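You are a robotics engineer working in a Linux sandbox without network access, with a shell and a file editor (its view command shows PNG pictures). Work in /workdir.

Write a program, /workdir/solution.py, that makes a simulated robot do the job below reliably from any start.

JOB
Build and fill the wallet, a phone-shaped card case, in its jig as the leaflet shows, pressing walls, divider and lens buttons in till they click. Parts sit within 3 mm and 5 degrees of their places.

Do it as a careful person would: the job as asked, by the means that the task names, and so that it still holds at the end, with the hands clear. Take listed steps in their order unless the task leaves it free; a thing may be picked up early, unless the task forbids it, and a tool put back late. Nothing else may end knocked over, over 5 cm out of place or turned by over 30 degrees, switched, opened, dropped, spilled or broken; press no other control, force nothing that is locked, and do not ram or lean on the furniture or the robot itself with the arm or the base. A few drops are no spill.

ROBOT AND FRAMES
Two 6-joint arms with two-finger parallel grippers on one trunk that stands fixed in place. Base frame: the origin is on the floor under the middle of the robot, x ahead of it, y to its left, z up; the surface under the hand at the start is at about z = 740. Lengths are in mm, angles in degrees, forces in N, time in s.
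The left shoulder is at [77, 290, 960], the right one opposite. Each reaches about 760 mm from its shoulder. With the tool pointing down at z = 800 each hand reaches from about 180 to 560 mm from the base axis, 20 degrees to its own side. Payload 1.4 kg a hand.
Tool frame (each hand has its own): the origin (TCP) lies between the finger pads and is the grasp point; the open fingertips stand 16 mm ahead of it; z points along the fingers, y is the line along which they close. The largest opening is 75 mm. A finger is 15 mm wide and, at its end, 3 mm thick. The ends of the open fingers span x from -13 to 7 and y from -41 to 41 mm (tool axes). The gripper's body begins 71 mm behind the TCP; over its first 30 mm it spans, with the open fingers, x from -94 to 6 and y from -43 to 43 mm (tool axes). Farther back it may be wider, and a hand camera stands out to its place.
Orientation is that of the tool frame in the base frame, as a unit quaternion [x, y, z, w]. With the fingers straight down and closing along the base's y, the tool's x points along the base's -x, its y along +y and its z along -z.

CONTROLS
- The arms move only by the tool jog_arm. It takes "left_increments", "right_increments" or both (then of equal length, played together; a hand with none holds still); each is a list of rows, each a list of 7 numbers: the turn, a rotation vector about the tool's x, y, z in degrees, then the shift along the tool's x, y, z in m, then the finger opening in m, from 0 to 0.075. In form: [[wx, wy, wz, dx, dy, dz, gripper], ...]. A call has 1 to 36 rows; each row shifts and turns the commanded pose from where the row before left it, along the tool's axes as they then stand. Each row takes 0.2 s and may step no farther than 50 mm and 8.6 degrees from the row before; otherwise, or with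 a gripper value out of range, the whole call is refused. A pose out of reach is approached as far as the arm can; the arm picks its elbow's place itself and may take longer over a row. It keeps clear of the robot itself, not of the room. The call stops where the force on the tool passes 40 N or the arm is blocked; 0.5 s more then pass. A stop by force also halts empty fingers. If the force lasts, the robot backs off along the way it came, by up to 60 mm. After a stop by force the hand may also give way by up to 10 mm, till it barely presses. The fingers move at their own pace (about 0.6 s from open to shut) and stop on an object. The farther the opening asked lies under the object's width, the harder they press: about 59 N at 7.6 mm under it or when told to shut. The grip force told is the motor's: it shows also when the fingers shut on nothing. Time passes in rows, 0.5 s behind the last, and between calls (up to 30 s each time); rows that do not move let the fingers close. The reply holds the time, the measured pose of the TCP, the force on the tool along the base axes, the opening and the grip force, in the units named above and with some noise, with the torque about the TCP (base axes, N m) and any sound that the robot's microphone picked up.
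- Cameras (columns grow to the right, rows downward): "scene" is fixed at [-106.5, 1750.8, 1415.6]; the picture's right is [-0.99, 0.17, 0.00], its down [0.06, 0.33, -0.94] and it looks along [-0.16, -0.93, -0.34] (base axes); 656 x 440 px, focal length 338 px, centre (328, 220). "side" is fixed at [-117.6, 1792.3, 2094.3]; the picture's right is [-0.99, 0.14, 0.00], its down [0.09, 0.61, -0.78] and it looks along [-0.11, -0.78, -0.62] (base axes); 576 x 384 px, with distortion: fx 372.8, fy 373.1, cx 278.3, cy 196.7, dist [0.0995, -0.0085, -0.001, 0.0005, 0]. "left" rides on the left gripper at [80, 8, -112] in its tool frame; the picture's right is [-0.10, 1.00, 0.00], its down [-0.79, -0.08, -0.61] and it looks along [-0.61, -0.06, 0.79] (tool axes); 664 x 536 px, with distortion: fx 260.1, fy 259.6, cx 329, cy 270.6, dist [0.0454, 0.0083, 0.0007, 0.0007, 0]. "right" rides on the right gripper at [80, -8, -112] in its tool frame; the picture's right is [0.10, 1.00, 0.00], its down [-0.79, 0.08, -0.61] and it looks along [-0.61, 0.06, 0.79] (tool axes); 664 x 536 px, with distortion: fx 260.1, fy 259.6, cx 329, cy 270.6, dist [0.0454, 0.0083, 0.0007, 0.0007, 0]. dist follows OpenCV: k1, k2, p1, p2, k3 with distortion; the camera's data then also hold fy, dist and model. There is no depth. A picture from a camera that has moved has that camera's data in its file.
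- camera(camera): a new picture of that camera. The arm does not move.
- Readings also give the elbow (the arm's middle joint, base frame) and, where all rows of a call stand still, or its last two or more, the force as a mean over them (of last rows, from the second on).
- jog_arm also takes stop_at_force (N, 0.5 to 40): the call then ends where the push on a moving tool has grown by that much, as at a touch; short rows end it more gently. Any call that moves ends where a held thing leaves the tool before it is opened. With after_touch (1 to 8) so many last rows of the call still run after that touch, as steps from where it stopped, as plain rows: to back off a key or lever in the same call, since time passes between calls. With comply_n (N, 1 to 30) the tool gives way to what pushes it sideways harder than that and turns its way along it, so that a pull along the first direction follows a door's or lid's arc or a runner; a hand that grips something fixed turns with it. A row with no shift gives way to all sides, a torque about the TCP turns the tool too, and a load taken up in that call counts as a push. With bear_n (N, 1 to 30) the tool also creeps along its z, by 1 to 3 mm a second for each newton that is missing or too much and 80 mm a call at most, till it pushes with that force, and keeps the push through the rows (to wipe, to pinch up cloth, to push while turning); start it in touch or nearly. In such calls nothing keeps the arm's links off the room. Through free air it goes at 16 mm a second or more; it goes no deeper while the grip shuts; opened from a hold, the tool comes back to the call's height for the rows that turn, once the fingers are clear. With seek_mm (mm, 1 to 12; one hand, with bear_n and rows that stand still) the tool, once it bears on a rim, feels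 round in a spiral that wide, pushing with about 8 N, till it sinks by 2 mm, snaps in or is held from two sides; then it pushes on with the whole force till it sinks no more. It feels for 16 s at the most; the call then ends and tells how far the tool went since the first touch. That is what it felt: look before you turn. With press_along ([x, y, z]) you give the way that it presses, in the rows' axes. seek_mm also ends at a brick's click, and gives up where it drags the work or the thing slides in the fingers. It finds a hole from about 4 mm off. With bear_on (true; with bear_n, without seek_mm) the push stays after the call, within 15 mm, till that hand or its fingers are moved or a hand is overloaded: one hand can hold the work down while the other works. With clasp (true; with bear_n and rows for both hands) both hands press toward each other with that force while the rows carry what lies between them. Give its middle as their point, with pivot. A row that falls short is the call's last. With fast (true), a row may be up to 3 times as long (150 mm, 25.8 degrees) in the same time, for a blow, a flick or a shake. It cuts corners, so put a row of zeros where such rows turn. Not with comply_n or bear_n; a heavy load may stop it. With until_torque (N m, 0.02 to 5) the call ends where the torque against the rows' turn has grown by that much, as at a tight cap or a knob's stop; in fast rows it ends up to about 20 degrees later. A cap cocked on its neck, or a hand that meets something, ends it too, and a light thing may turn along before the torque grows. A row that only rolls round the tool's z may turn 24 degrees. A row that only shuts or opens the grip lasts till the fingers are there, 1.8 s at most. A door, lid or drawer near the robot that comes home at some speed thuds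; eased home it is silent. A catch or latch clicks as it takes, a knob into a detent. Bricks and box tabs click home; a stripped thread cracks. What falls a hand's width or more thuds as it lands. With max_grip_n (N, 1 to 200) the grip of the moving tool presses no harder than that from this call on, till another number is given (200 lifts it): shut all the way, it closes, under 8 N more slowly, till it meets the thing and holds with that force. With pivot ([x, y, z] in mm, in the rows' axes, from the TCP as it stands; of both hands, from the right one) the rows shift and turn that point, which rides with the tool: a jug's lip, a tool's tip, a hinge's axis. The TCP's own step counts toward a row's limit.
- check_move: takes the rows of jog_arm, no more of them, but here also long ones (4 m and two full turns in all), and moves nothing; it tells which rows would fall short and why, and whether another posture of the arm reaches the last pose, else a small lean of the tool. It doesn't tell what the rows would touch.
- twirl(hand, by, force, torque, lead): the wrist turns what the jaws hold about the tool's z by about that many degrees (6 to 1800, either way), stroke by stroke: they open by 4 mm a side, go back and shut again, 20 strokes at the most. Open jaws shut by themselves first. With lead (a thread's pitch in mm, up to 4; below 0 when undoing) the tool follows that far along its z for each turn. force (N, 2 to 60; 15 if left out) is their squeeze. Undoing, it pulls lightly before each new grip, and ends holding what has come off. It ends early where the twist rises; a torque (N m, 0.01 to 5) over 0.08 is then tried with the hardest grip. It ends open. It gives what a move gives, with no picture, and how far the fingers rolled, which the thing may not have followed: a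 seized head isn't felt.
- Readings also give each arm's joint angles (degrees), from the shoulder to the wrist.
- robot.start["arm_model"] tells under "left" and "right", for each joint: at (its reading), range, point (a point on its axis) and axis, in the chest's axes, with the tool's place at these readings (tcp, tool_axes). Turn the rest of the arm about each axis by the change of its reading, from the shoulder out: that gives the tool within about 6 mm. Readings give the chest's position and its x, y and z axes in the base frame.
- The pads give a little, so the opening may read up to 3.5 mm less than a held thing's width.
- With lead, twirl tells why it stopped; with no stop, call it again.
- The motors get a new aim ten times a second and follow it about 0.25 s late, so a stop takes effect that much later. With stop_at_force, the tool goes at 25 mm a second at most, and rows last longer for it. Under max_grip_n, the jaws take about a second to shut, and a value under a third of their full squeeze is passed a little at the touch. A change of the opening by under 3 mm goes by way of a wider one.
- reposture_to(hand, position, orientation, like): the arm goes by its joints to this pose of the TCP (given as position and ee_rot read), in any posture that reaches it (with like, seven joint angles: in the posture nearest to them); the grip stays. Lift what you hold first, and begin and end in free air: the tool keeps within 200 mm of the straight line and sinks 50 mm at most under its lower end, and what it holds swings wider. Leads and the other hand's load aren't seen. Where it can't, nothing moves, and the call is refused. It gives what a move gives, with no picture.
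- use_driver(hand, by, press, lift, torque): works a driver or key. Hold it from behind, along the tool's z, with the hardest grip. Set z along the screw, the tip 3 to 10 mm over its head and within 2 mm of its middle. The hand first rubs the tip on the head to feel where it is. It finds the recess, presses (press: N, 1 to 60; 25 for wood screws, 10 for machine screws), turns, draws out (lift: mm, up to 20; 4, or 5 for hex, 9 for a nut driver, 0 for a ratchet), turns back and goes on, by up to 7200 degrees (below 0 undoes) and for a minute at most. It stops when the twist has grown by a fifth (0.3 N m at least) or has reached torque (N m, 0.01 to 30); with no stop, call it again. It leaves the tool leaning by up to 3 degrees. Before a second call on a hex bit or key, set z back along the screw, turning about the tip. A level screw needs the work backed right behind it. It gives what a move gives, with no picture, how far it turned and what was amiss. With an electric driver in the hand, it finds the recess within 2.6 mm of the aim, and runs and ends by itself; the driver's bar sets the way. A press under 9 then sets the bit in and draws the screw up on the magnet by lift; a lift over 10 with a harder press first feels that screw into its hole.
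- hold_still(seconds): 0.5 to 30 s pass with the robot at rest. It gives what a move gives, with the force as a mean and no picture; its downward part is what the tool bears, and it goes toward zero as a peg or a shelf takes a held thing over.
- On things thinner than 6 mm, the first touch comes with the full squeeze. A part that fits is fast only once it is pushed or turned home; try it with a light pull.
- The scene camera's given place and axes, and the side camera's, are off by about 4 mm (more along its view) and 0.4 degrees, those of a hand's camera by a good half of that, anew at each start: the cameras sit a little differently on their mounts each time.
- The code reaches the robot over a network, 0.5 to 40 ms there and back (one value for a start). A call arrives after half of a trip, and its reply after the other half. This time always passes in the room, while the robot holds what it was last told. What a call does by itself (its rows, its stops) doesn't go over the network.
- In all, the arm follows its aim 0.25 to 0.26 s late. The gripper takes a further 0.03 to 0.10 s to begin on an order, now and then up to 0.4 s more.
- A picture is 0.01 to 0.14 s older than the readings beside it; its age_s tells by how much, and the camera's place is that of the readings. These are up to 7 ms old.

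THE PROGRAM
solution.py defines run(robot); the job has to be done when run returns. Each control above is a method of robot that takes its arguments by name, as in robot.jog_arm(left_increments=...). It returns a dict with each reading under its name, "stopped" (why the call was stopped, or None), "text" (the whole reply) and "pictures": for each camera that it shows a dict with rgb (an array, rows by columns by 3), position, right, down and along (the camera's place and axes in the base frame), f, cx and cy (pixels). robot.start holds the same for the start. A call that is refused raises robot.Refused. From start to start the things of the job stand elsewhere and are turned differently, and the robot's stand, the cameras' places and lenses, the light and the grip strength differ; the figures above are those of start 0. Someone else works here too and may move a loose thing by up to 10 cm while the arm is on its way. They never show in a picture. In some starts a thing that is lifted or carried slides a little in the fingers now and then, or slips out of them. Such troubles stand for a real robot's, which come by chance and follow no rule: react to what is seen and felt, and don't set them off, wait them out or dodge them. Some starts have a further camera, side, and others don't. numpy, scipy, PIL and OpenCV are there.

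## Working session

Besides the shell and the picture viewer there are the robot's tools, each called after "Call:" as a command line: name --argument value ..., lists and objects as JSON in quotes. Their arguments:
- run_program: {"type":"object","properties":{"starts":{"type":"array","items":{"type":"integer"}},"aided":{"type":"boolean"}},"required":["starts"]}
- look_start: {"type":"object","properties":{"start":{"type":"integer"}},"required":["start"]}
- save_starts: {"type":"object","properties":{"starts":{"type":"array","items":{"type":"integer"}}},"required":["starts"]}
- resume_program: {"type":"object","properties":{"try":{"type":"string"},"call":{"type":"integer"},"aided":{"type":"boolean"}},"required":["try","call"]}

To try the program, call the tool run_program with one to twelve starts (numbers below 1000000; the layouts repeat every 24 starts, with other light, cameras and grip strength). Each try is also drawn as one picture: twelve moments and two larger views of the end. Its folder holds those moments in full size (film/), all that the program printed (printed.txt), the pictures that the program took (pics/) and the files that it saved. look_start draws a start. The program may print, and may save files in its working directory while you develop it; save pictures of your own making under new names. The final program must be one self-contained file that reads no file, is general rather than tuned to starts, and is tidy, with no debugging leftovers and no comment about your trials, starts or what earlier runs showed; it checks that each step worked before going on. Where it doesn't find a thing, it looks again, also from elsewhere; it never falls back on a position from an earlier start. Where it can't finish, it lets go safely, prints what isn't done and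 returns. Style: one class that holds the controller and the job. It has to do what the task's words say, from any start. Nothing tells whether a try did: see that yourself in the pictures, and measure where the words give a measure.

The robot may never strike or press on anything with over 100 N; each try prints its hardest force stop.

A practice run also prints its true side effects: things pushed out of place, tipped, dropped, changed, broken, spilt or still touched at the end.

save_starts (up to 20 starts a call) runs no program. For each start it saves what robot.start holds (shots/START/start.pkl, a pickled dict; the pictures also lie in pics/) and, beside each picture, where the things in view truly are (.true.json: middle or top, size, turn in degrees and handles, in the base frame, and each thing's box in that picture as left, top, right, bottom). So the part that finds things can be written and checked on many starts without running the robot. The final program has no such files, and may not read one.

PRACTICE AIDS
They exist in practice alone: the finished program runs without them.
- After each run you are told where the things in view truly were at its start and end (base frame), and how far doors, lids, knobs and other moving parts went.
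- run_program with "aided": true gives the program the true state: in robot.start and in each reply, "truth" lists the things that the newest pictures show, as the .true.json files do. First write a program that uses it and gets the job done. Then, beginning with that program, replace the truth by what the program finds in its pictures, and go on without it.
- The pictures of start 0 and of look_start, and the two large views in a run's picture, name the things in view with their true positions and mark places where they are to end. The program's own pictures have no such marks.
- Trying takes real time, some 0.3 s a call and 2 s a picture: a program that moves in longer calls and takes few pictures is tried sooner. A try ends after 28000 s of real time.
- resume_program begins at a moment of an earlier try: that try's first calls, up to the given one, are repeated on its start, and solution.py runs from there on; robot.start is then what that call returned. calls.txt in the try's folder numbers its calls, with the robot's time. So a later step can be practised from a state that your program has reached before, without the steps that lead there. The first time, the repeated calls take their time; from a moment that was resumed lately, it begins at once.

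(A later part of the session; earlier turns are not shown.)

```bash
cd /workdir; cat src/g_job.py
```

```text
    # ------------------------------------------------------------ touching down

    def height(self, arm, hold, goal):
        return (self.tool(arm) @ hold)[2, 3] - goal[2, 3]

    def land(self, arm, hold, goal, within, newtons, passing=None):
        """Lines a frame on the tool up over a goal, lowers it there and presses. With the shoulder doing that alone,
        the other joints stay stuck and the tool keeps its course. Something that stands beside the goal is passed
        farther out; a wrist joint then steers in. Gives the aim that lifts the tool again."""
        within, point = np.r_[within[:2], 1, 1.5, 1.5, within[2]], hold[:3, 3]
        J, (outward, clear) = self.jacobian(arm, point), passing or (np.zeros(2), 0)
        lift = np.eye(6)[1] / J[2, 1]
        effect = outward @ (J - np.outer(J @ lift, J[2]))[:2]
        joint = 4 if abs(effect[4]) > abs(effect[3]) / 2.2 else 3
        steer = np.eye(6)[joint] / effect[joint] if passing else np.zeros(6)
        swerve = steer * min(0, clear * outward @ (J @ lift)[:2] - 2)

        def landing(move):
            return nudge(self.tool(arm) @ hold, J @ (move - (self.height(arm, hold, goal) + J[2] @ move) * lift))

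        def miss():
            low_or_high = not clear + 2 < self.height(arm, hold, goal) < clear + 13
            return np.abs(offset(inv(goal) @ landing(swerve), np.eye(4)) / within).max() + 9 * low_or_high

        def lined_up():
            q = self.joints(arm, goal @ inv(hold)) - swerve
            over = (arm.q[1] - q[1]) / lift[1]
            return q + lift * (over if clear + 3.5 < over < clear + 11 else clear + 8)

        self.converge(arm, miss, lined_up, point, 20)
        start, raised = arm.aim - np.sign(lift) * FRICTION, arm.aim + np.sign(lift) * (FRICTION + .5)
        if passing:
            low = start - (self.height(arm, hold, goal) - clear + 2) * lift
            self.jog(arm, [start, (start + low) / 2, low, low])
            self.look(arm)
            if not self.sink(arm, hold, shift(z=clear - 1) @ goal, lift):
                return raised
            start, drawn = arm.aim, 0
            for _ in range(4):
                astray = outward @ (landing(np.zeros(6)) - goal)[:2, 3]
                if abs(astray) > .35:
                    way = np.sign(-astray * steer)
                    start, drawn = start - .8 * astray * steer + (way - drawn) * FRICTION, way
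                    self.jog(arm, [start, start])
        low, press = start - self.height(arm, hold, goal) * lift, self.push(arm, newtons, point)
        self.jog(arm, [start, (start + low) / 2, low, low + press / 2, low + press])
        self.sink(arm, hold, shift(z=.6) @ goal, lift)
        return raised

    def sink(self, arm, hold, goal, lift):
        """Lowers the aim step by step till a frame on the tool is down at a goal. False where it stops short of that."""
        heights = [np.inf, np.inf, self.height(arm, hold, goal)]
        while 0 < heights[-1] < heights[-3] - .4 and arm.aim_known:
            self.jog(arm, [arm.aim - 1.4 * lift] * 2)
            heights.append(self.height(arm, hold, goal))
        return heights[-1] < .5

    def press(self, arm, point, clicks):
        """Pushes harder with a point of the tool, by up to 6 N, till more than so many clicks have been heard."""
        for _ in range(3):
            if self.clicks == clicks:
                self.jog(arm, [arm.aim + self.push(arm, 2, point)] * 2)

    def unload(self, arm):
        self.jog(arm, [arm.q + arm.lag] * 2)

    def rise(self, arm, mm=25):
        self.glide(arm, shift(z=mm) @ self.tool(arm), 5)

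    # ------------------------------------------------------------ taking and putting

    def holding(self, arm, width):
        return width - 4 < arm.gap < width + 4 and arm.gap > 1.2

    def ease_shut(self, arm, opening, enough):
        for _ in range(4):
            if arm.gap > enough:
                self.set_opening(arm, opening, max_grip_n=6)

    def close_on(self, arm, part, grasp):
        """Shuts the fingers on a part, slowly. They centre and square it; the rest of its pose stays as it was."""
        part.landmark = part.on_stand = part.examined = False
        self.overview = []
        self.ease_shut(arm, grasp.width - 3, grasp.width + .5)
        if arm.gap < grasp.width - 2:
            return False
        d = offset(inv(self.tool(arm)) @ part.pose @ grasp.grip, grasp.hold @ grasp.grip)
        self.set_opening(arm, 0, max_grip_n=HANDLING[part.kind].grip)
        if not self.holding(arm, grasp.width):
            return False
        arm.held, arm.grasp = part, grasp
        arm.hold = nudge(grasp.hold @ grasp.grip, d * (1, 0, 1, 0, 1, 0)) @ inv(grasp.grip)
        return True

    def respin(self, part, grasp, pose):
        """Of a part's equal poses, takes the one that this grasp at this tool pose means."""
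        part.pose = min((part.pose @ spin for spin in spins(part)), key=lambda T: norm(offset(T, pose @ grasp.hold)[3:]))

    def take(self, part, way):
        """Picks a part up. False where it isn't where it was seen or the fingers miss it. A flat part is gripped from
        below its rim if it lies high enough for that; else the fingertips are set down beside it."""
        arm, grasp, flat = way.arm, way.grasp, HANDLING[part.kind].flat
        self.respin(part, grasp, way.take.pose)
        relative, arm.opening = inv(part.pose) @ way.take.pose, way.take.opening
        self.rest(self.other(arm))
        if not self.travel(arm, shift(z=18) @ way.take.pose):
            return False
        part.landmark = False
        if not self.confirm(part, self.look(arm)):
            return False
        part.landmark, pose = True, part.pose @ relative
        along, across, hand = min(3, 1 + part.shape.hi[0] / 15), way.take.spare / 5, apply(pose, hand_points(arm.opening))
        self.glide(arm, shift(z=4) @ pose, 5)
        self.look(arm)
        if not flat:
            self.settle(arm, pose, (along, across, 1, 2.5, 2.5, 2.5))
        elif (hand[:, 2] - heights(hand, self.things(part))).min() > 3:
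            pose = shift(z=-1.3 if part.kind == 'pin' else -2) @ pose
            self.settle(arm, pose, (along, across, .6, 60 / arm.opening, 2.5, 2.5))
        else:
            tips = grasp.hold @ grasp.grip
            self.land(arm, tips, shift(z=-.3) @ pose @ tips, (along, across, 2), 2)
        miss = offset(self.tool(arm) @ TIP, pose @ TIP)
        placed = norm(miss[:3]) < 5.5 and abs(miss[:3] @ pose[:3, 1]) < 3.5 and miss[2] < 1.5 - .4 * flat and norm(miss[3:]) < 6
        if placed and self.close_on(arm, part, grasp):
            self.rise(arm, 22)
            return self.measure(arm)
        part.landmark = part.examined = False
        if flat and arm.gap < grasp.width - 2:
            self.rise(arm)
        else:
            self.let_go(arm, way.take.opening)
        return False

    def let_go(self, arm, opening):
        """Opens the fingers, a little at least, and rises. They may overshoot, and catch something on their way back."""
        arm.held = None
        self.set_opening(arm, max(opening, arm.gap + 5))
        if arm.squeeze > 4:
            self.set_opening(arm, arm.gap + 10)
        self.rise(arm)

    def still_held(self, arm):
        if not self.holding(arm, arm.grasp.width):
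            part, arm.held = arm.held, None
            self.lose(part)
            self.set_opening(arm, 20)
        return arm.held is not None

    def measure(self, arm, watched=False, doubtful=False):
        """Finds how the part lies in the fingers; False if it is gone. If watched, the other hand's camera helps."""
        if not self.still_held(arm):
            return False
        views, sights = [], [unit(self.tool(arm)[:3, 1] * side + (0, 0, .9)) for side in (-1, 1)]
        for distance in (190, 250) if watched else ():
            views = views or trusted([self.inspect(middle(arm.held), distance, [self.other(arm)], sights)])
        self.fit_hold(arm, views + [self.look(arm)], doubtful)
        self.rest(self.other(arm))
        return self.still_held(arm)

    def fit_hold(self, arm, views, doubtful):
        """Fits the held part to the views, of which the last is the hand's own. That one can't tell a slide along its
        line of sight. A second one can; but a small slide counts only where the hold is doubtful."""
        part, axes = arm.held, frame(R=self.tool(arm)[:3, :3])
        fit = self.refit(part, views[-1:], stiffness(axes, (1.5, .4, .15), (.7, .4, .7)), (4, 3, 2, 1.5, 1.2, 1.2))
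        if len(views) > 1:
            free = self.refit(part, views, stiffness(axes, (1.8, .5, 1.8), (.8, 3, .8)))
            if free.share < .5:
                bias = 1.2 if doubtful else 2
                free = max([free] + self.slipped(arm, views), key=lambda f: f.share * f.count * (bias if f is free else 1))
            if doubtful or free.share > .4 and not near(free.pose @ arm.grasp.grip, fit.pose @ arm.grasp.grip, 2.8, 2.5):
                fit = free
        if fit.share > .4:
            part.pose, arm.hold = fit.pose, inv(self.tool(arm)) @ fit.pose
        return fit.share > .4

    def slipped(self, arm, views):
        """Good fits of the held part in poses to which it may have slid, swung or been cocked, and still be between the pads."""
        part, tool = arm.held, self.tool(arm)
        belief = stiffness(frame(R=tool[:3, :3]), (4, .6, 3), (3, 6, 1.5))
        moves = [shift(x, 0, z) @ turn(y=swing) for x, z, swing in itertools.product((-6, 0, 6), (0, 4), (-20, -8, 0, 8, 20))]
        seeds = [tool @ TIP @ move @ inv(TIP) @ arm.hold for move in moves + [turn(x=-10), turn(x=10)]]
        fits = [fit_shape(part.shape, seed, views, self.things(part), (6, 4, 3, 2, 1.5, 1.2, 1.2), belief) for seed in seeds]
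        pads = apply(tool, list(itertools.product((-6, 0, 6), [0], np.arange(6, FINGER_END, .5))))
        return [fit for fit in fits if fit.share > .5 and fit.count > 12
                and clearance(part.shape, apply(inv(fit.pose), pads)).min() < 0]

    def hand_over(self, way):
        """Passes the held part to the other hand. Gives the arm that holds it in the end, if any."""
        giver, taker, grasp = way.arm, self.other(way.arm), way.second
        part, taker.opening = giver.held, grasp.width + 14
        self.travel(giver, way.meeting @ inv(giver.hold))
        if not self.measure(giver):
            return None
        self.travel(taker, part.pose @ inv(grasp.hold) @ shift(z=-70))
        for back in (30, 0):
            if not (self.fit_hold(giver, [self.look(taker), self.look(giver)], True) and self.still_held(giver)):
                self.glide(taker, self.tool(taker) @ shift(z=-40))
                self.rest(taker)
                return giver if giver.held else None
            self.glide(taker, part.pose @ inv(grasp.hold) @ shift(z=-back), 6)
        self.look(taker)
        self.settle(taker, part.pose @ inv(grasp.hold), np.array((1.2, 1.2, 1.2, 2, 2, 2)))
        giver.held = None
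        if not self.close_on(taker, part, grasp):
            giver.held, taker.opening = part, grasp.width + 14
            giver, taker = taker, giver
        self.set_opening(giver, giver.gap + 14)
        self.glide(giver, self.tool(giver) @ shift(z=-60))
        self.rest(giver)
        return taker

    def lower_in(self, arm, goal):
        """Lowers the held part into its seat at this goal, and clicks it in if it is made for that. False where it
        meets the rim, None where it meets something far higher; it is then lifted again."""
        part, handling, clicks = arm.held, HANDLING[arm.held.kind], self.clicks
        above = self.land(arm, arm.hold, goal @ shift(z=handling.lead), handling.aim, handling.push, squeeze_past(part))
        if self.clicks == clicks:
            self.follow(part.host, [self.look(arm)])
        miss = misplaced(part, seat_of(part))
        aside, sunk = np.abs(miss[:2]).max(), handling.lead - miss[2]
        if handling.clicks:
            if aside < min(.8 + sunk, 2.5):
                self.press(arm, arm.hold[:3, 3], clicks)
            good = self.clicks > clicks and sunk > -1.5
        else:
            good = aside < 2 and sunk > 1.2 if part.kind == 'insert' else aside < 1 and abs(miss[5]) < .7
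        self.jog(arm, [arm.q + arm.lag if good else above] * 2)
        return good if sunk > -8 else None

    def hover_over(self, arm, goal):
        """Holds a thin part just over its seat at this goal, with the fingers clear of everything."""
        handling, fingers = HANDLING[arm.held.kind], apply(inv(arm.hold), hand_points(arm.gap))
        pose = shift(z=handling.lead - min(0, fingers[:, 2].min())) @ goal @ inv(arm.hold)
        return self.settle(arm, pose, np.r_[handling.aim[:2], 1.5, 2.5, 2.5, handling.aim[2]], arm.hold, 40, arm.held.host)

    def put(self, arm, put):
        """Puts the held part in its seat. False where it doesn't go in; it is then still held, unless it was lost."""
        part, handling = arm.held, HANDLING[arm.held.kind]
        spin = inv(seat_of(part)) @ put.goal
        self.travel(arm, shift(z=handling.lead + 14) @ put.goal @ inv(arm.hold))
        for attempt, aside in enumerate(SEARCH):
            if not (self.measure(arm, True, attempt > 0 or part is self.cover) if attempt % 4 == 0 else self.still_held(arm)):
                return False
            if attempt == 0:
                self.follow(part.host, [self.look(arm)])
            goal = seat_of(part) @ spin
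            if handling.flat:
                good = self.hover_over(arm, goal)
            else:
                good = self.lower_in(arm, goal @ shift(*np.multiply(aside, {'cover': 0, 'insert': .4}.get(part.kind, 1))))
            if good and self.still_held(arm):
                self.let_go(arm, put.opening)
                part.pose = seat_of(part) @ spin
                return True
            if good is None:
                break
        self.rise(arm, 15)
        return False

    def set_down(self, arm, put):
        """Sets the held part down on a free spot."""
        part = arm.held
        self.travel(arm, shift(z=14) @ put.goal @ inv(arm.hold))
        if self.measure(arm):
            self.land(arm, arm.hold, put.goal, (3, 3, 5), 1)
            self.unload(arm)
            self.let_go(arm, put.opening)
            part.pose = put.goal

    def lay_aside(self, arm):
        """Sets the held part down wherever that is easiest; if it can't be laid level, as it hangs from a level hand."""
        part, grasp = arm.held, Record(hold=arm.hold, grip=arm.grasp.grip, width=arm.grasp.width)
        level = [turn(z=angle) @ DOWN @ arm.hold for angle in range(0, 360, 30)]
        for attitudes in (lying(part), level):
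            put = self.best_putting(part, grasp, self.puttings(part, arm, grasp, self.spots(part, attitudes)))
            if put.cost < np.inf:
                return self.set_down(arm, put)
        self.let_go(arm, arm.gap + 10)

    def touch(self, part, grips, opening, within, newtons):
        """Sets the fingertips down in the handiest of these grips. Gives the arm, and the grip in its tool's frame."""
        options = []
        for arm, grip, tilt in itertools.product(self.arms, grips, (0, -7.5, 7.5, 15, 22.5, 30, 42, 55, -25, -40)):
            pose = grip @ leaning(tilt)
            cramped = self.room(apply(shift(z=1) @ pose, hand_points(opening)), self.things(part)) < 0
            cost = awkward(pose) + self.strain(arm, pose) + (tilt / 15) ** 2 + 20 * cramped
            options.append((cost, arm, grip, pose))
        cost, arm, grip, pose = min(options, key=lambda option: option[0])
        if cost == np.inf:
            return None, None
        arm.opening, tips = opening, inv(pose) @ grip
        self.rest(self.other(arm))
        self.travel(arm, shift(z=12) @ pose)
        self.look(arm)
        self.land(arm, tips, grip, within, newtons)
        return arm, tips

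    def rub(self, part, stroke):
        """Presses lightly on a part with shut fingertips and draws it by a stroke (x, y)."""
        place = apply(part.pose, (0, 0, part.shape.hi[2] / 2))
        top = shift(*place[:2], heights(place[None], [part])[0])
        grips = [top @ turn(z=angle) @ turn(x=roll) for angle in range(0, 360, 30) for roll in (0, -25, 25)]
        arm, tips = self.touch(part, grips, 0., (2, 2, 5), 1.5)
        if arm:
            move = self.joints(arm, shift(*stroke) @ self.tool(arm)) - self.joints(arm, self.tool(arm))
            pull = np.degrees(unit(stroke) @ self.jacobian(arm, tips[:3, 3])[:2]) * 1.2 / 1000 / SPRING
            move += pull + np.tanh(move / .05) * FRICTION / 2
            self.jog(arm, [arm.aim + share * move for share in (.4, .6, .8, 1, 1)])
            self.unload(arm)
            self.rise(arm)

    def tuck(self, part, miss, axis):
        """Closes the fingers across a pocket along one of its axes, so that one of them pushes a sim or the pin off
        the rim, and the other stays clear."""
        width, centre = (part.shape.hi - part.shape.lo)[axis], np.r_[miss[:2] / 2, POCKET]
        stroke = np.clip(miss[axis], -1.4, 1.4)
        centre[axis] = (part.shape.hi + part.shape.lo)[axis] / 2 + miss[axis] - stroke - 1.5 * np.sign(stroke)
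        grips = [seat_of(part) @ shift(*centre) @ turn(z=90 * (axis - 1) + flip) for flip in (0, 180)]
        arm, _ = self.touch(part, grips, width + 2 * abs(stroke) + 5.5, (1.5, .45, 1.5), 1)
        if arm:
            self.ease_shut(arm, width + 2, width + 2.4)
            if arm.squeeze > 3:
                self.unload(arm)
                self.let_go(arm, 0)
            else:
                self.rise(arm)

    def covered(self):
        return self.cover.pose is not None and near(self.cover.pose, seat_of(self.cover), 9, 9)

    def press_home(self, part, firmly):
        """Presses on a part that should be clicked in; on the cover, where that lies over it."""
        covered, clicks = self.covered() and part.kind != 'lens', self.clicks
        top = np.r_[part.pose[:2, 3], self.cover.pose[2, 3] + 4 if covered else part.pose[2, 3] + part.shape.hi[2]]
        turns = range(0, 360, 45 if covered or part.kind == 'lens' else 180)
        arm, tips = self.touch(part, [shift(*top) @ turn(z=heading(part.pose) + angle) for angle in turns], 0., (2, 1, 5), 2)
        if arm:
            if firmly:
                self.press(arm, tips[:3, 3], clicks)
            self.unload(arm)
            self.rise(arm)

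    # ------------------------------------------------------------ the job

    def sight(self, part):
        """How far a part that was let go is off its seat; None where it isn't near. A small part's tilt shows only
        from low down."""
        part.landmark, place = False, middle(part)
        if part.kind in ('sim', 'pin'):
            views = [self.inspect(place, 160, sights=[unit(side * np.array(way) + (0, 0, .55)) for side in (-1, 1)])
                     for way in ((0, 0, 0), (1, 0, 0), (0, 1, 0))]
            views, free = trusted(views), ((2, 2, .6), (6, 6, 3))
            self.last_views = views
        else:
            views, free = self.close_ups(place, 220 if part is self.cover else 160), ((2, 2, 1), 3)
        self.follow(part.host, views)
        seeds = [seat_of(part) @ shift(x, y) for x, y in ((0, 0), (3, 3), (-3, 3), (3, -3), (-3, -3))]
        fit = max((fit_shape(part.shape, seed, views, self.things(part), REACHES, stiffness(seed, *free)) for seed in seeds),
                  key=lambda f: f.share * f.count ** .25)
        if fit.share < .45:
            self.lose(part)
            return None
        part.pose = fit.pose
        return misplaced(part, seat_of(part))

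    def seated(self, part, patience):
        """Checks by sight that a part sits in its seat. A flat one that is close is moved there; any other gets a
        second look."""
        handling, small, tucked = HANDLING[part.kind], part.kind in ('sim', 'pin'), np.zeros(2)
        (mm, degrees), looks = handling.fit, 8 if handling.flat else 2
        for attempt in range(looks):
            if part is self.cover:
                self.secure()
            miss = self.sight(part)
            if miss is None or norm(miss[:3]) > (6 if small else 9):
                return False
            signs = on_rim(part, miss) - min(.3 * tucked.sum() + .15 * patience, 1)
            if norm(miss[:3]) < mm + .05 * patience and norm(miss[3:]) < degrees and not (small and signs.max() > -.5):
                part.pose = seat_of(part) @ shift(*miss[:2]) @ turn(z=miss[5])
                return True
            if small and attempt < looks - 1:
                axis = (signs - tucked / 2).argmax()
                tucked[axis] += 1
                self.tuck(part, miss, axis)
            elif handling.flat and attempt < looks - 1:
                self.rub(part, -seat_of(part)[:2, :2] @ miss[:2])
        return False

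    def fastened(self):
        """The parts that were clicked in, from the wallet's sim end on; the lenses last."""
        return sorted([part for part in self.parts if part.done and HANDLING[part.kind].clicks],
                      key=lambda part: (part.kind == 'lens', -part.seat[0, 3]))

    def loosened(self):
        """How many of those have popped loose and not clicked again. A click too many answers a pop that wasn't heard."""
        self.clicks = min(self.clicks, self.pops + len(self.fastened()))
        return self.pops + len(self.fastened()) - self.clicks

    def secure(self):
        """A clicked part pops loose at a light knock from the side. For each pop, the parts are pressed till one clicks
        again; where none does, they are looked at, and one that is out of its seat is to be put in anew."""
        for attempt, part in itertools.product(range(5), self.fastened()):
            if not self.loosened():
                return
            if attempt == 2 and (part.kind == 'lens' or not self.covered()):
                part.done = part.landmark = self.seated(part, 0)
            elif part.done:
                self.press_home(part, attempt % 2)

    def park(self, part):
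        """Sets a part down where it is out of the way and easy to take. One that can't be taken is drawn toward
        its seat, or toppled if it stands on its head."""
        if self.examine(part):
            way = self.plan_parking(part)
            if way.cost == np.inf:
                stroke = (seat_of(part) - part.pose)[:2, 3]
                stroke *= 35 / max(35, norm(stroke))
                if lean(part.pose) > 135:
                    stroke = 12 * part.pose[:2, 1] * np.sign(stroke @ part.pose[:2, 1])
                self.rub(part, stroke)
                part.pose, part.examined, part.on_stand, self.overview = shift(*stroke / 2) @ part.pose, False, False, []
            elif self.take(part, way):
                self.set_down(way.arm, way.put)

    def bring(self, part):
        """Takes a part one stage toward its seat. True once it has been let go there."""
        way = self.plan_to_seat(part)
        if way.cost == np.inf:
            self.park(part)
        elif way.take.blockers + way.put.blockers:
            self.park((way.take.blockers + way.put.blockers)[0])
        elif self.take(part, way):
            arm = self.hand_over(way) if way.second else way.arm
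            if arm and (arm is not way.arm) == bool(way.second) and self.put(arm, way.put):
                return True
            if arm and arm.held:
                self.lay_aside(arm)
                for other in self.loose(part):
                    other.pose, other.examined = None, False
                part.upset, self.overview = True, []
                self.take_stock()
        return False

    def install(self, part):
        """Brings a part to its seat, unless it has just fallen there, till it is heard or seen to sit."""
        clicks, there = HANDLING[part.kind].clicks, False
        for attempt in range(10):
            if not self.examine(part):
                return False
            there = not (there or clicks) and near(part.pose, seat_of(part), 6, 12) or self.bring(part)
            part.done = there and (clicks or self.seated(part, attempt))
            if part.done:
                part.landmark = True
                return True
            part.examined = part.examined and not there
        return False

    def prepare(self):
        if not all(self.find_board(arm) for arm in self.arms):
            return False
        for arm in self.arms:
            self.calibrate(arm)
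        self.take_stock()
        return True

    def review(self):
        """Before the cover goes on and at the end: makes sure of all that is in so far and can still be seen. Two pops
        may be heard as one, so after any pop all clicked parts are pressed once more."""
        for _ in range(3):
            popped, self.reviewed_pops = self.pops > self.reviewed_pops, self.pops
            for part in self.fastened()[::-1] if popped else ():
                self.press_home(part, False)
                self.secure()
        for part in self.parts:
            if part.done and (part.kind == 'cover' or part.kind in ('sim', 'pin') and not self.cover.done):
                part.done = part.landmark = self.seated(part, 4)
        self.secure()

    def build(self):
        """Puts the parts in, in the leaflet's order."""
        for _ in range(2 * len(self.parts)):
            if all(part.done for part in self.parts) or next(p for p in self.parts if not p.done) is self.cover:
                self.review()
            waiting = [part for part in self.parts if not part.done]
            if not waiting or not self.install(waiting[0]):
                return
            self.secure()

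    def withdraw(self):
        for arm in sorted(self.arms, key=lambda arm: arm.held is None):
            if arm.held:
                self.lay_aside(arm)
            self.rest(arm)

    def work(self):
        """Does the job, and tells what is left of it."""
        try:
            if self.prepare():
                self.build()
        except self.robot.Refused as refusal:
            print('A move was refused:', refusal)
            for arm in self.arms:
                self.forget_aim(arm)
        self.withdraw()
        missing = [part.name for part in self.parts if not part.done] + ['a part that popped loose'] * self.loosened()
        print('Not done: ' + ', '.join(missing) if missing else 'The wallet is built and filled.')
```

```bash
cd /workdir; cat src/e_ctrl.py src/d_arm.py
```

```text
# ---------------------------------------------------------------- the controller

class WalletBuilder:
    """Two arms, what is known about them and the parts, and the job."""

    def __init__(self, robot):
        self.robot, self.clicks, self.pops, self.reviewed_pops = robot, 0, 0, 0
        self.arms = [Record(name=name, side=side, own=slice(first, first + len(ARM_DOUBT)), q=None,
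                            lag=np.zeros(6), opening=75., held=None)
                     for name, side, first in (('left', 1, 3), ('right', -1, 3 + len(ARM_DOUBT)))]
        self.errors = np.r_[450, 0, -90, np.zeros(2 * len(ARM_DOUBT))]
        self.doubt = np.diag(np.r_[300, 300, 90, ARM_DOUBT, ARM_DOUBT] ** 2)
        self.note(robot.start)
        for arm in self.arms:
            self.forget_aim(arm)
            read = make_view(robot.start['pictures'][arm.name]).read
            arm.mount = arm.given_mount = inv(arm_frames(arm.side, arm.q)[-1]) @ read
        self.board = Record(shape=board_shape(), pose=np.eye(4))
        self.back = Record(name='back', shape=back_shape(), pose=np.eye(4), seat=np.eye(4), done=True)
        self.parts, self.scenery, self.overview = make_parts(self.back), [], []
        self.cover = next(part for part in self.parts if part.kind == 'cover')

    # ------------------------------------------------------------ where the hands are

    def listen(self, reply):
        """Counts the parts that were heard to click in and to pop loose."""
        heard = ' '.join(line for line in reply.get('text', '').splitlines() if line.startswith('heard'))
        self.clicks += heard.count('snap') + heard.count('click')
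        self.pops += heard.count('pop')
        return reply

    def note(self, reply):
        """Takes over a reply's readings."""
        self.reply = self.listen(reply)
        for arm in self.arms:
            self.note_joints(arm, read_joints(arm.side, reply[arm.name + '_joint angles'], reply[arm.name + '_position']))
            arm.gap, arm.squeeze = reply[arm.name + '_finger_gap'], reply[arm.name + '_finger_force']
        self.carry()

    def note_joints(self, arm, q):
        """The farther an arm has moved, the less is left of what was learnt about it on the spot."""
        if arm.q is not None:
            moved = np.maximum(np.abs(q - arm.q) - .1, 0)
            kept, k = np.exp(-(moved + moved.mean()) / 60), np.arange(len(self.errors))[arm.own][PLAY]
            self.errors[k] *= kept
            self.doubt[k] *= kept[:, None]
            self.doubt[:, k] *= kept
            self.doubt[k, k] += ARM_DOUBT[PLAY] ** 2 * (1 - kept ** 2)
        arm.q = q

    def carry(self):
        for arm in self.arms:
            if arm.held:
                arm.held.pose = self.tool(arm) @ arm.hold

    def other(self, arm):
        return self.arms[arm is self.arms[0]]

    def board_pose(self, errors=None):
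        x, y, angle = (self.errors if errors is None else errors)[:3]
        return frame((x, y, 0), rot((0, 0, angle)))

    def tool(self, arm, q=None, errors=None):
        """Where the tool truly is at the joint readings q."""
        q, errors = arm.q if q is None else q, self.errors if errors is None else errors
        own = errors[arm.own]
        return inv(self.board_pose(errors)) @ shift(*own[-3:]) @ arm_frames(arm.side, q + joint_error(own, q, arm.pull))[-1]

    def joints(self, arm, pose):
        """The joint readings at which the tool truly has this pose."""
        own = self.errors[arm.own]
        true = arm_joints(arm.side, shift(*-own[-3:]) @ self.board_pose() @ pose)
        return true - joint_error(own, true - joint_error(own, true, arm.pull), arm.pull)

    def jacobian(self, arm, point):
        return np.kron(np.eye(2), self.board_pose()[:3, :3].T) @ arm_jacobian(arm.side, arm.q, point)

    # ------------------------------------------------------------ looking

    def things(self, but=None):
        return [self.board, self.back] + [part for part in self.parts if part.pose is not None and part is not but]

    def picture(self, arm):
        view = make_view(self.listen(self.robot.camera(camera=arm.name))['pictures'][arm.name])
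        view.pose = self.tool(arm) @ arm.mount
        for hand in self.arms:
            hide_hand(view, inv(self.tool(hand)) @ view.pose, hand.gap, hand is arm)
        return view

    def look(self, arm):
        view = self.picture(arm)
        self.locate(arm, view)
        return view

    def sensitivity(self, arm):
        """How the camera's pose changes with each of the errors."""
        camera, H = self.tool(arm) @ arm.mount, np.zeros((6, len(self.errors)))
        for k in (0, 1, 2, *np.arange(len(self.errors))[arm.own]):
            H[:, k] = offset(self.tool(arm, errors=self.errors + .01 * np.eye(len(self.errors))[k]) @ arm.mount, camera) / .01
        return H

    def marks(self):
        return [self.board, self.back] + [part for part in self.parts if part.landmark]

    def locate(self, arm, view, start=None):
        """Finds from the board's edges where the camera was, and learns from that how the joints err."""
        guess, H = self.tool(arm) @ arm.mount, self.sensitivity(arm)
        upset = np.zeros(len(self.errors))
        upset[:3], upset[np.arange(len(self.errors))[arm.own][PLAY]] = (4, 4, 1), .5
        best, wide = None, self.doubt + np.diag(upset ** 2)
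        for doubt, marks, enough in ((self.doubt, self.marks(), .6), (wide, self.marks(), .4), (wide, [self.board], 0)):
            spread = H @ doubt @ H.T + np.diag([.2 ** 2] * 3 + [.05 ** 2] * 3)
            found = search_camera(view, guess if start is None else start, guess, spread, marks, self.things())
            if best is None or found.trust > best[0].trust + .1:
                best = found, doubt, spread
            if best[0].trust > enough:
                break
        found, doubt, spread = best
        view.pose, view.trust = guess, found.trust
        if found.trust > .4:
            gain = doubt @ H.T @ inv(spread)
            self.doubt = doubt - gain @ (spread - inv(found.weight)) @ gain.T
            for _ in range(3):
                self.errors = self.errors + gain @ offset(found.pose, self.tool(arm) @ arm.mount)
            view.pose = found.pose
            self.carry()

    def search_table(self, arm, view):
        """Locates a view by searching the whole table for the board."""
        guess, spread, best = view.pose, np.diag((12., 12, 12, 3, 3, 2)) ** 2, Record(trust=0.)
        for moved in search_board(view, self.things()):
            start = inv(moved) @ guess
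            best = max(best, search_camera(view, start, start, spread, self.marks(), self.things()), key=lambda v: v.trust)
            if best.trust > .6:
                break
        if best.trust > .5:
            H, d = self.sensitivity(arm), offset(best.pose, guess)
            if d @ np.linalg.solve(H @ self.doubt @ H.T + np.eye(6), d) > 30 or self.doubt[0, 0] > 1e4:
                board = self.board_pose() @ guess @ inv(best.pose)
                self.errors[:3] = *board[:2, 3], heading(board)
                self.doubt[:3], self.doubt[:, :3] = 0, 0
                self.doubt[:3, :3] = np.diag((25., 25, 4)) ** 2
            self.locate(arm, view, best.pose)
        return view.trust > .5

    def find_board(self, arm):
        """Looks for the board from high above, from one place after another."""
        arm.opening = arm.opening if arm.held else 10.
        self.rest(self.other(arm))
        for x, y, angle in ((400, 90, 0), (350, 200, -25), (420, 0, 0), (300, 120, 0), (400, 300, 20)):
            self.travel(arm, inv(self.board_pose()) @ shift(x, y * arm.side, 985) @ turn(z=angle * arm.side) @ DOWN)
            if self.search_table(arm, self.picture(arm)):
                return True
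        return False

    def calibrate(self, arm):
        """Finds the fingertips in the hand's camera, against the white back."""
        self.rest(self.other(arm))
        best = 0.
        for x, y, angle in ((-12, -10, 90), (-40, -10, 90), (15, -10, 90), (-20, 0, 90 - 40 * arm.side)):
            arm.opening = 60.
            self.travel(arm, shift(x, y, 805) @ turn(z=angle) @ turn(y=-15) @ DOWN)
            shots = [(self.look(arm), arm.gap)]
            self.set_opening(arm, 10)
            shots.append((self.picture(arm), arm.gap))
            mount, share = fit_mount(arm.given_mount, shots)
            if share > best:
                arm.mount, best = mount, share
            self.locate(arm, shots[1][0])
            if best > .6:
                break
        return best

    def inspect(self, point, distance, arms=None, sights=((0, 0, 1),), unlike=()):
        """Looks at a point from about this far and from one of the directions sights, but unlike the views given."""
        options = []
        for arm, angle, tilt, aside in itertools.product(arms or self.arms, range(-30, 211, 30), range(-15, 61, 15), (-.5, 0, .5)):
            spot = apply(arm.mount, distance * unit(np.array((aside, -.42, 1))))
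            pose = shift(*point) @ turn(z=angle) @ turn(y=-tilt) @ DOWN @ shift(*-spot)
            sight = unit((pose @ arm.mount)[:3, 3] - point)
            cost = 12 * (1 - (np.array(sights) @ sight).max()) + abs(aside) + np.abs(self.joints(arm, pose) - arm.q).max() / 100
            cost += sum(6 * max(0, 1 - norm(sight - unit(view.pose[:3, 3] - point)) / .6) for view in unlike)
            cost += 6 * in_trunk(apply(self.board_pose(), np.linspace((pose @ arm.mount)[:3, 3], point - (0, 30, 0), 20))).sum()
            options.append((cost + self.strain(arm, pose), arm, pose))
        for cost, arm, pose in sorted(options, key=lambda option: option[0]):
            points, other = apply(pose, self.body(arm, 10)), self.other(arm)
            if cost == np.inf or points[:, 2].min() < 782 or self.room(points, self.scenery) < 15:
                continue
            if other.held and min(self.arms_apart(arm, q) for q in self.route(arm, pose)[::-2]) < 30:
                continue
            if not other.held:
                self.rest(other)
            arm.opening = 10.
            self.travel(arm, pose)
            return self.look(arm)
        return self.inspect(point, distance * 1.2, arms, sights, unlike) if distance < 450 else None

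    def refit(self, part, views, belief, reaches=REACHES, load=()):
        """Fits a part to the views about its known pose."""
        return fit_shape(part.shape, part.pose, views, self.things(part), reaches, belief, load)

    def follow(self, host, views):
        """Refits a part that bears others. It has some play, and takes them along."""
        load = [part for part in self.parts if part.done and (part.host is host or host is self.back)]
        fit = self.refit(host, views, stiffness(host.pose, (.6, .6, .02), (1e-3, 1e-3, .3)), (2.5, 1.8, 1.3, 1.2),
                         [part for part in load if part.landmark])
        if fit.share > .4:
            moved = fit.pose @ inv(host.pose)
            for thing in [host] + load:
                thing.pose = moved @ thing.pose

    # ------------------------------------------------------------ moving

    def jog(self, arm, aims, **options):
        """Sends the arm's aim through these joint angles, a row or more for each. False where it was stopped. The robot
        rounds each row, so they are rounded here, and the next row makes up for it."""
        rows = []
        for aim in aims:
            arm.aim = np.clip(aim, *JOINT_RANGE.T)
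            pose = arm_frames(arm.side, arm.aim)[-1]
            way = offset(pose, arm.sent)
            for left in range(int(max(norm(way[:3]) / 45, norm(way[3:]) / 8)) + 1, 0, -1):
                step = inv(arm.sent) @ pose
                spin, move = (rotvec(step) / left).round(2), (step[:3, 3] / left).round(1)
                arm.sent = arm.sent @ frame(move, rot(spin))
                rows.append([*spin, *move / 1000, arm.opening / 1000])
        for first in range(0, len(rows), 36):
            self.note(self.robot.jog_arm(**{arm.name + '_increments': np.array(rows[first:first + 36]).tolist()}, **options))
            if self.reply['stopped'] or 'short by' in self.reply['text']:
                self.forget_aim(arm)
                return False
        return True

    def forget_aim(self, arm):
        arm.aim, arm.sent, arm.pull, arm.aim_known = arm.q, arm_frames(arm.side, arm.q)[-1], np.zeros(6), False

    def drive(self, arm, path):
        """Moves through joint readings in free air, leading each joint by the friction that holds it back."""
        q, aims = arm.q, [arm.aim]
        for goal in path:
            moves = np.abs(goal - q) > .1
            q, arm.pull = np.where(moves, goal, q), np.where(moves, np.sign(goal - q), arm.pull)
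            aims.append(np.where(moves, q + arm.pull * FRICTION + arm.lag, aims[-1]))
        return self.jog(arm, aims[1:] + aims[-1:])

    def line(self, arm, start, end, step):
        """Joint readings along a straight line, step mm apart."""
        d = offset(end, start)
        n = int(max(norm(d[:3]), 5 * norm(d[3:])) / step) + 1
        return [self.joints(arm, nudge(start, d * (i + 1) / n)) for i in range(n)]

    def glide(self, arm, pose, step=8.):
        return self.drive(arm, self.line(arm, self.tool(arm), pose, step))

    def route(self, arm, pose):
        """Joint readings for the way to a pose: up, over everything, and down."""
        start, goal, points = self.tool(arm), self.joints(arm, pose), self.body(arm)
        n = int(max(np.abs(goal - arm.q).max() / 7.5, norm(pose[:3, 3] - start[:3, 3]) / 40)) + 1
        over = [self.tool(arm, arm.q + (goal - arm.q) * i / n) for i in range(n + 1)]
        over = [shift(z=max(0, SAFE_Z - apply(T, points)[:, 2].min())) @ T for T in over]
        path = [self.joints(arm, T) for T in over]
        for i, T in enumerate(over[1:-1], 1):
            while meets_trunk(arm.side, path[i]) and T[2, 3] < 900:
                T = shift(z=15) @ T
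                path[i] = self.joints(arm, T)
        return self.line(arm, start, over[0], 15) + path + path[-1:] + self.line(arm, over[-1], pose, 15)

    def travel(self, arm, pose):
        if not arm.aim_known:
            self.fix_aim(arm)
        return self.drive(arm, self.route(arm, pose))

    def fix_aim(self, arm):
        """Steps are told from the last aim, which a stop leaves unknown; a move to a given pose sets it again."""
        low = apply(self.tool(arm), self.body(arm))[:, 2].min()
        if low < SAFE_Z:
            self.glide(arm, shift(z=SAFE_Z - low) @ self.tool(arm))
        self.forget_aim(arm)
        try:
            self.note(self.robot.reposture_to(hand=arm.name, position=arm.sent[:3, 3].tolist(),
                                              orientation=Rotation.from_matrix(arm.sent[:3, :3]).as_quat().tolist(),
                                              like=list(self.reply[arm.name + '_joint angles'])))
        except self.robot.Refused:
            return
        arm.aim_known = True

    def rest(self, arm):
        pose = inv(self.board_pose()) @ shift(250, 340 * arm.side, 960) @ DOWN
        if not near(self.tool(arm), pose, 40, 20):
            self.travel(arm, pose)

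    def rock(self, arm, goal, point):
        """Goes to joint readings nearby. The joints stick and slip, so they are rocked to rest, in the way that moves
        this point of the tool least. The shoulder would sway it too far: it stays stuck, or else all are just driven."""
        if abs(goal[1] - arm.q[1]) > .01:
            moved = self.drive(arm, [arm.q + share * (goal - arm.q) for share in (.4, .7, .9, 1)])
        else:
            signs = np.array(list(itertools.product((-1, 1), repeat=6))) * (1, 0, 1, 1, 1, 1)
            sway = signs * (.3 * FRICTION + .25) @ self.jacobian(arm, point).T * (1, 1, 2, 1, 1, 1)
            swing, arm.pull = signs[norm(sway).argmin()] * (FRICTION + .25), np.zeros(6)
            moved = self.jog(arm, [goal + arm.lag + size * swing for size in (.7, .65, -.6, -.55, 0)])
        if moved:
            arm.lag = np.clip(arm.lag + .15 * np.clip(goal - arm.q, -.6, .6), -.6, .6)

    def converge(self, arm, miss, goal, point, tries, host=None):
        """Rocks toward goal() till a picture confirms that miss() is under 1; it asks a little less with each try.
        The pictures also show whether the host of the goal has moved."""
        for attempt in range(1, tries + 1):
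            self.rock(arm, goal(), point)
            if miss() < 1 + attempt / tries / 2 and not arm.pull.any() or attempt == tries:
                view = self.look(arm)
                if host:
                    self.follow(host, [view])
                if miss() < 1 + attempt / tries / 2:
                    return True
        return miss() < 2

    def settle(self, arm, pose, within, hold=TIP, tries=24, host=None):
        """Brings the tool to a pose, a frame on it within so many mm along its level axes and degrees about them.
        The other joints make up for a shoulder that is stuck a little off."""
        base, others = host or self.board, [0, 2, 3, 4, 5]
        relative, level = inv(base.pose) @ pose, turn(z=np.degrees(np.arctan2(*(pose @ hold)[:2, 1])))

        def miss():
            return np.abs(offset(level @ self.tool(arm) @ hold, level @ base.pose @ relative @ hold) / within).max()

        def goal():
            q, J = self.joints(arm, base.pose @ relative), self.jacobian(arm, hold[:3, 3]) * np.c_[[1, 1, 1, .3, .3, 1]]
            if abs(arm.q[1] - q[1]) > .6:
                return self.joints(arm, shift(z=1.5) @ base.pose @ relative)
            q[others] -= np.linalg.lstsq(J[:, others], J[:, 1] * (arm.q[1] - q[1]), rcond=None)[0]
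            return np.r_[q[0], arm.q[1], q[2:]]

        return self.converge(arm, miss, goal, hold[:3, 3], tries, host)

    def set_opening(self, arm, opening, **options):
        arm.opening = float(np.clip(opening, 0, 75))
        return self.jog(arm, [arm.aim], **options)

    def push(self, arm, newtons, point):
        """What to add to the aim for a point of the tool to press straight down with this force."""
        return -np.degrees(self.jacobian(arm, point)[2]) * newtons / 1000 / SPRING

    # ------------------------------------------------------------ keeping clear

    def body(self, arm, gap=None):
        """Points on the hand and on what it holds, in the tool's frame."""
        points = hand_points(arm.gap if gap is None else gap)
        return points if arm.held is None else np.vstack([points, apply(arm.hold, arm.held.shape.points[::6])])

    def room(self, points, things):
        """How far these points stay from the table and from these things."""
        return min([points[:, 2].min() - TABLE_Z, 15.]
                   + [clearance(thing.shape, apply(inv(thing.pose), points)).min() for thing in things])

    def arms_apart(self, arm, q):
        """How far an arm at the joint readings q stays from the other one."""
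        other, to_board = self.other(arm), inv(self.board_pose())
        hands = apply(self.tool(arm, q), hand_points(10)), apply(self.tool(other), self.body(other))
        links = apply(to_board, arm_spine(arm.side, q)), apply(to_board, arm_spine(other.side, other.q))
        return min(apart(*hands), apart(hands[0], links[1]) - 45, apart(links[0], hands[1]) - 45, apart(*links) - 90)

    def strain(self, arm, pose):
        """How unwelcome a tool pose is to the arm, which is unsteady when stretched; infinite where it can't get there
        or 25 mm above."""
        low = self.joints(arm, pose)
        if joint_room(low) < 2.5:
            return np.inf
        room = min(joint_room(low), joint_room(self.joints(arm, shift(z=25) @ pose)))
        return np.inf if room < 2.5 or meets_trunk(arm.side, low) else 30 / room + max(0, -30 - low[2]) / 4


# ---------------------------------------------------------------- an arm

DOWN, TIP = turn(y=180), shift(2, 0, 12.5)
PAD, FINGER_END = 7.2, 16.5                          # half a fingertip's width, and its end along the tool's z
JOINT_RANGE = np.array([(-100, 100), (-88, 118), (-88, 85), (-178, -2), (-88, 88), (-118, 118)], float)
FRICTION = np.array([.2, .85, .3, .15, .25, .22])    # how far a joint trails its aim, in degrees
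SPRING = np.radians([80, 80, 80, 10, 10, 10])        # N m for each degree that it is held back

# What may be wrong with an arm's readings, as standard deviations: for each joint its zero, its sag, its
# backlash and what changes from place to place; and where the shoulder sits.
ARM_DOUBT = np.r_[[1.6] * 6, .5, 1, 1, 1, .7, .4, [.1] * 6, [.25] * 6, [2] * 3]
PLAY = slice(18, 24)


def arm_frames(side, q):
    """The shoulder, the elbow, the wrist's two joints and the tool (base frame); side is 1 on the left, else -1."""
    shoulder = frame((60, 300 * side, 960), rot((0, 0, q[0]))) @ frame((20, 0, 0), rot((0, q[1], 0)))
    elbow = shoulder @ frame((0, 0, 264), rot((0, q[2], 0)))
    pitch = elbow @ frame((245, 0, 60), rot((0, q[3], 0)))
    wrist = pitch @ frame((0, 0, -74), rot((q[4], 0, 0)) @ rot((0, 0, q[5])))
    return shoulder, elbow, pitch, wrist, wrist @ frame((-44, 0, -166.3), DOWN[:3, :3])


def arm_jacobian(side, q, point):
    """How a point of the tool's frame shifts and the tool turns for a degree of each joint (base frame)."""
    shoulder, elbow, pitch, wrist, tool = arm_frames(side, q)
    axes = np.array([(0, 0, 1), shoulder[:3, 1], elbow[:3, 1], pitch[:3, 1], pitch[:3, 0], wrist[:3, 2]])
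    pivots = np.array([(60, 300 * side, 960), shoulder[:3, 3], elbow[:3, 3], pitch[:3, 3], wrist[:3, 3], wrist[:3, 3]])
    return np.c_[np.radians(np.cross(axes, apply(tool, point) - pivots)), axes].T


def read_joints(side, angles, position):
    """The joint readings in this file's signs, refined by the finer reading of the tool's place."""
    q = (np.delete(np.array(angles, float), 2) - (0, 0, 90, 90, 90, 0)) * (-side, 1, 1, 1, side, side)
    J = arm_jacobian(side, q, (0, 0, 0))[:3]
    return q + J.T @ np.linalg.solve(J @ J.T + 3 * np.eye(3), position - arm_frames(side, q)[-1][:3, 3])


def arm_joints(side, T):
    """The joint angles for a tool pose in the base frame; beyond reach the elbow's angle leaves its range."""
    x, y, z = apply(T, (-44, 0, -166.3)) - (60, 300 * side, 960)
    yaw = np.degrees(np.arctan2(y, x))
    M = rot((0, 0, -yaw)) @ T[:3, :3] @ DOWN[:3, :3]
    pitch = np.arctan2(M[0, 2], M[2, 2])
    out, up, forearm = np.hypot(x, y) - 20 + 74 * np.sin(pitch), z + 74 * np.cos(pitch), np.hypot(245, 60)
    reach = (out * out + up * up - 264 ** 2 - forearm ** 2) / (2 * 264 * forearm)
    bend = np.arccos(np.clip(reach, -1, 1))
    shoulder = np.arctan2(out, up) - np.arctan2(forearm * np.sin(bend), 264 + forearm * np.cos(bend))
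    elbow = bend - np.arctan2(245, 60) - 10 * max(reach - 1, 0)
    return np.r_[yaw, np.degrees((shoulder, elbow, pitch - shoulder - elbow, -np.arcsin(np.clip(M[1, 2], -1, 1)),
                                  np.arctan2(M[1, 0], M[1, 1])))]


def joint_room(q):
    """Degrees to the nearest joint limit; the straight elbow counts as one."""
    return min((q - JOINT_RANGE[:, 0]).min(), (JOINT_RANGE[:, 1] - q).min(), (q[2] + 76) / 4)


def joint_error(errors, q, pull):
    """How far the joints truly are from their readings q; pull is the way that each was last drawn."""
    upper, fore, hand, across = np.sin(np.radians((q[1], q[1] + q[2] + 76, -q[1:4].sum(), q[4])))
    load = (q[0] / 60, upper + .7 * fore + .25 * hand - 1.2, fore + .35 * hand - .8, hand, across, q[5] / 90)
    return errors[:6] + errors[6:12] * load + errors[12:18] * pull + errors[PLAY]


# A finger as two hulls in the tool's frame, y counted outward from its pad.
FINGER = (((7, 0, 15), (7, 2.3, 15), (-2, 0, 15), (-12, 0, 5), (6, 7.5, -6), (6, 1, -6), (-20, 0, -4)),
          ((6, 7.5, -6), (5, 27, -40), (5, 28, -50), (5, 27, -62), (5, 4, -62), (-46, 0, -43), (-20, 0, -4), (6, 1, -6)))


def finger_edges(gap):
    """Points on the outline of both fingertips, the way that each edge runs, and which finger it is on."""
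    points = [(7 - s, 2.45 + 4.85 * s, 14.8 - 22 * s) for s in np.linspace(.1, .85, 14)] + [(7, y, 14.8) for y in (.6, 1, 1.3)]
    along = [(-1, 4.85, -22)] * 14 + [(0, 1, 0)] * 3
    side = np.repeat((1, -1), len(points))
    mirror = np.c_[np.ones(len(side)), side, np.ones(len(side))]
    return (np.tile(points, (2, 1)) + (0, gap / 2, 0)) * mirror, unit(np.tile(along, (2, 1)) * mirror) * side[:, None], side


def fit_mount(mount, shots):
    """Corrects a camera's place on its hand from (view, gap) pairs of the fingers before something bright."""
    tip, d = np.array((7., 0, 16)), np.zeros(7)
    belief = np.diag(np.array((3, 3, 3, .3, .3, .3, .4)) ** -2.)
    for reach in (8, 6, 4, 2.5, 1.5, 1.2, 1.2):
        weight, pull, fits = belief.copy(), -belief @ d, []
        for view, gap in shots:
            points, along, side = finger_edges(gap + 2 * d[6])
            points = (points - tip) @ rot(d[3:6]).T + tip + d[:3]
            step = np.full((len(side), 3), 80.)
            miss, strength, moves = match_edges(Record(**{**vars(view), 'pose': mount}), points, along, step, reach)
            J = np.c_[moves, np.radians(np.cross(points - tip, moves)), moves[:, 1] * side]
            w = 2 * np.clip(strength / 25, 0, 1) ** 2 * np.clip(1 - (miss / reach / 1.5) ** 2, 0, 1) ** 2
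            weight, pull = weight + J.T @ (J * w[:, None]), pull + J.T @ (w * miss)
            fits += list((strength > 15) & (np.abs(miss) < .5))
        d += np.linalg.solve(weight, pull)
    return inv(frame(tip + d[:3], rot(d[3:6])) @ frame(-tip)) @ mount, np.mean(fits)


def finger_points():
    heights = np.array((FINGER_END, 14.5, 12, 9, 6, 2, -3, -10, -20, -32, -45, -60))
    backs = np.interp(heights, (-45, -10, 6, FINGER_END), (-90, -25, -12.5, -PAD))
    outers = np.interp(heights, (-40, -6, FINGER_END), (27, 7.5, 3))
    return np.array([(x, y, z) for z, back, outer in zip(heights, backs, outers)
                     for x in np.linspace(back, PAD, 7) for y in (0, outer * min(1, 1.5 + x / 80))])


FINGER_POINTS = finger_points()
BODY_POINTS = np.array([*itertools.product((-94, -60, -25, 8), (-48, -24, 0, 24, 48), (-70, -100)),
                        *itertools.product((-80, -8), (-35, 35), (-135, -190)),
                        *itertools.product((40, 65, 98), (-30, 0, 30), (-96, -135))], float)


def hand_points(gap):
    """Points all over a hand, in the tool's frame."""
    finger = FINGER_POINTS + (0, gap / 2, 0)
    return np.vstack([finger, finger * (1, -1, 1), BODY_POINTS])


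def arm_spine(side, q):
    """Points along an arm's links (base frame) that have about 45 mm of arm round them."""
    shoulder, elbow, pitch, wrist, tool = arm_frames(side, q)
    return np.vstack([np.linspace(shoulder[:3, 3], elbow[:3, 3], 4), apply(elbow, np.linspace((30, 0, 60), (245, 0, 60), 5)),
                      apply(pitch, [(25, 0, -50)]), apply(tool, [(-44, 0, -166), (-44, 0, -115)])])


def in_trunk(points):
    """Which of these points (base frame) lie in the slab that the arms stand on, or in the column under it."""
    return (points[:, 0] < np.where(points[:, 2] > 787, 165, 148)) & (points[:, 2] < 856)


def meets_trunk(side, q):
    """Whether the hand meets the robot itself at these joint angles, or its camera can't see past that."""
    points = np.vstack([hand_points(26), np.linspace((80, 0, -112), (40, 0, 20), 12)])
    return in_trunk(apply(arm_frames(side, q)[-1], points)).any() or q[1] < -30 or -side * q[0] > 80
```

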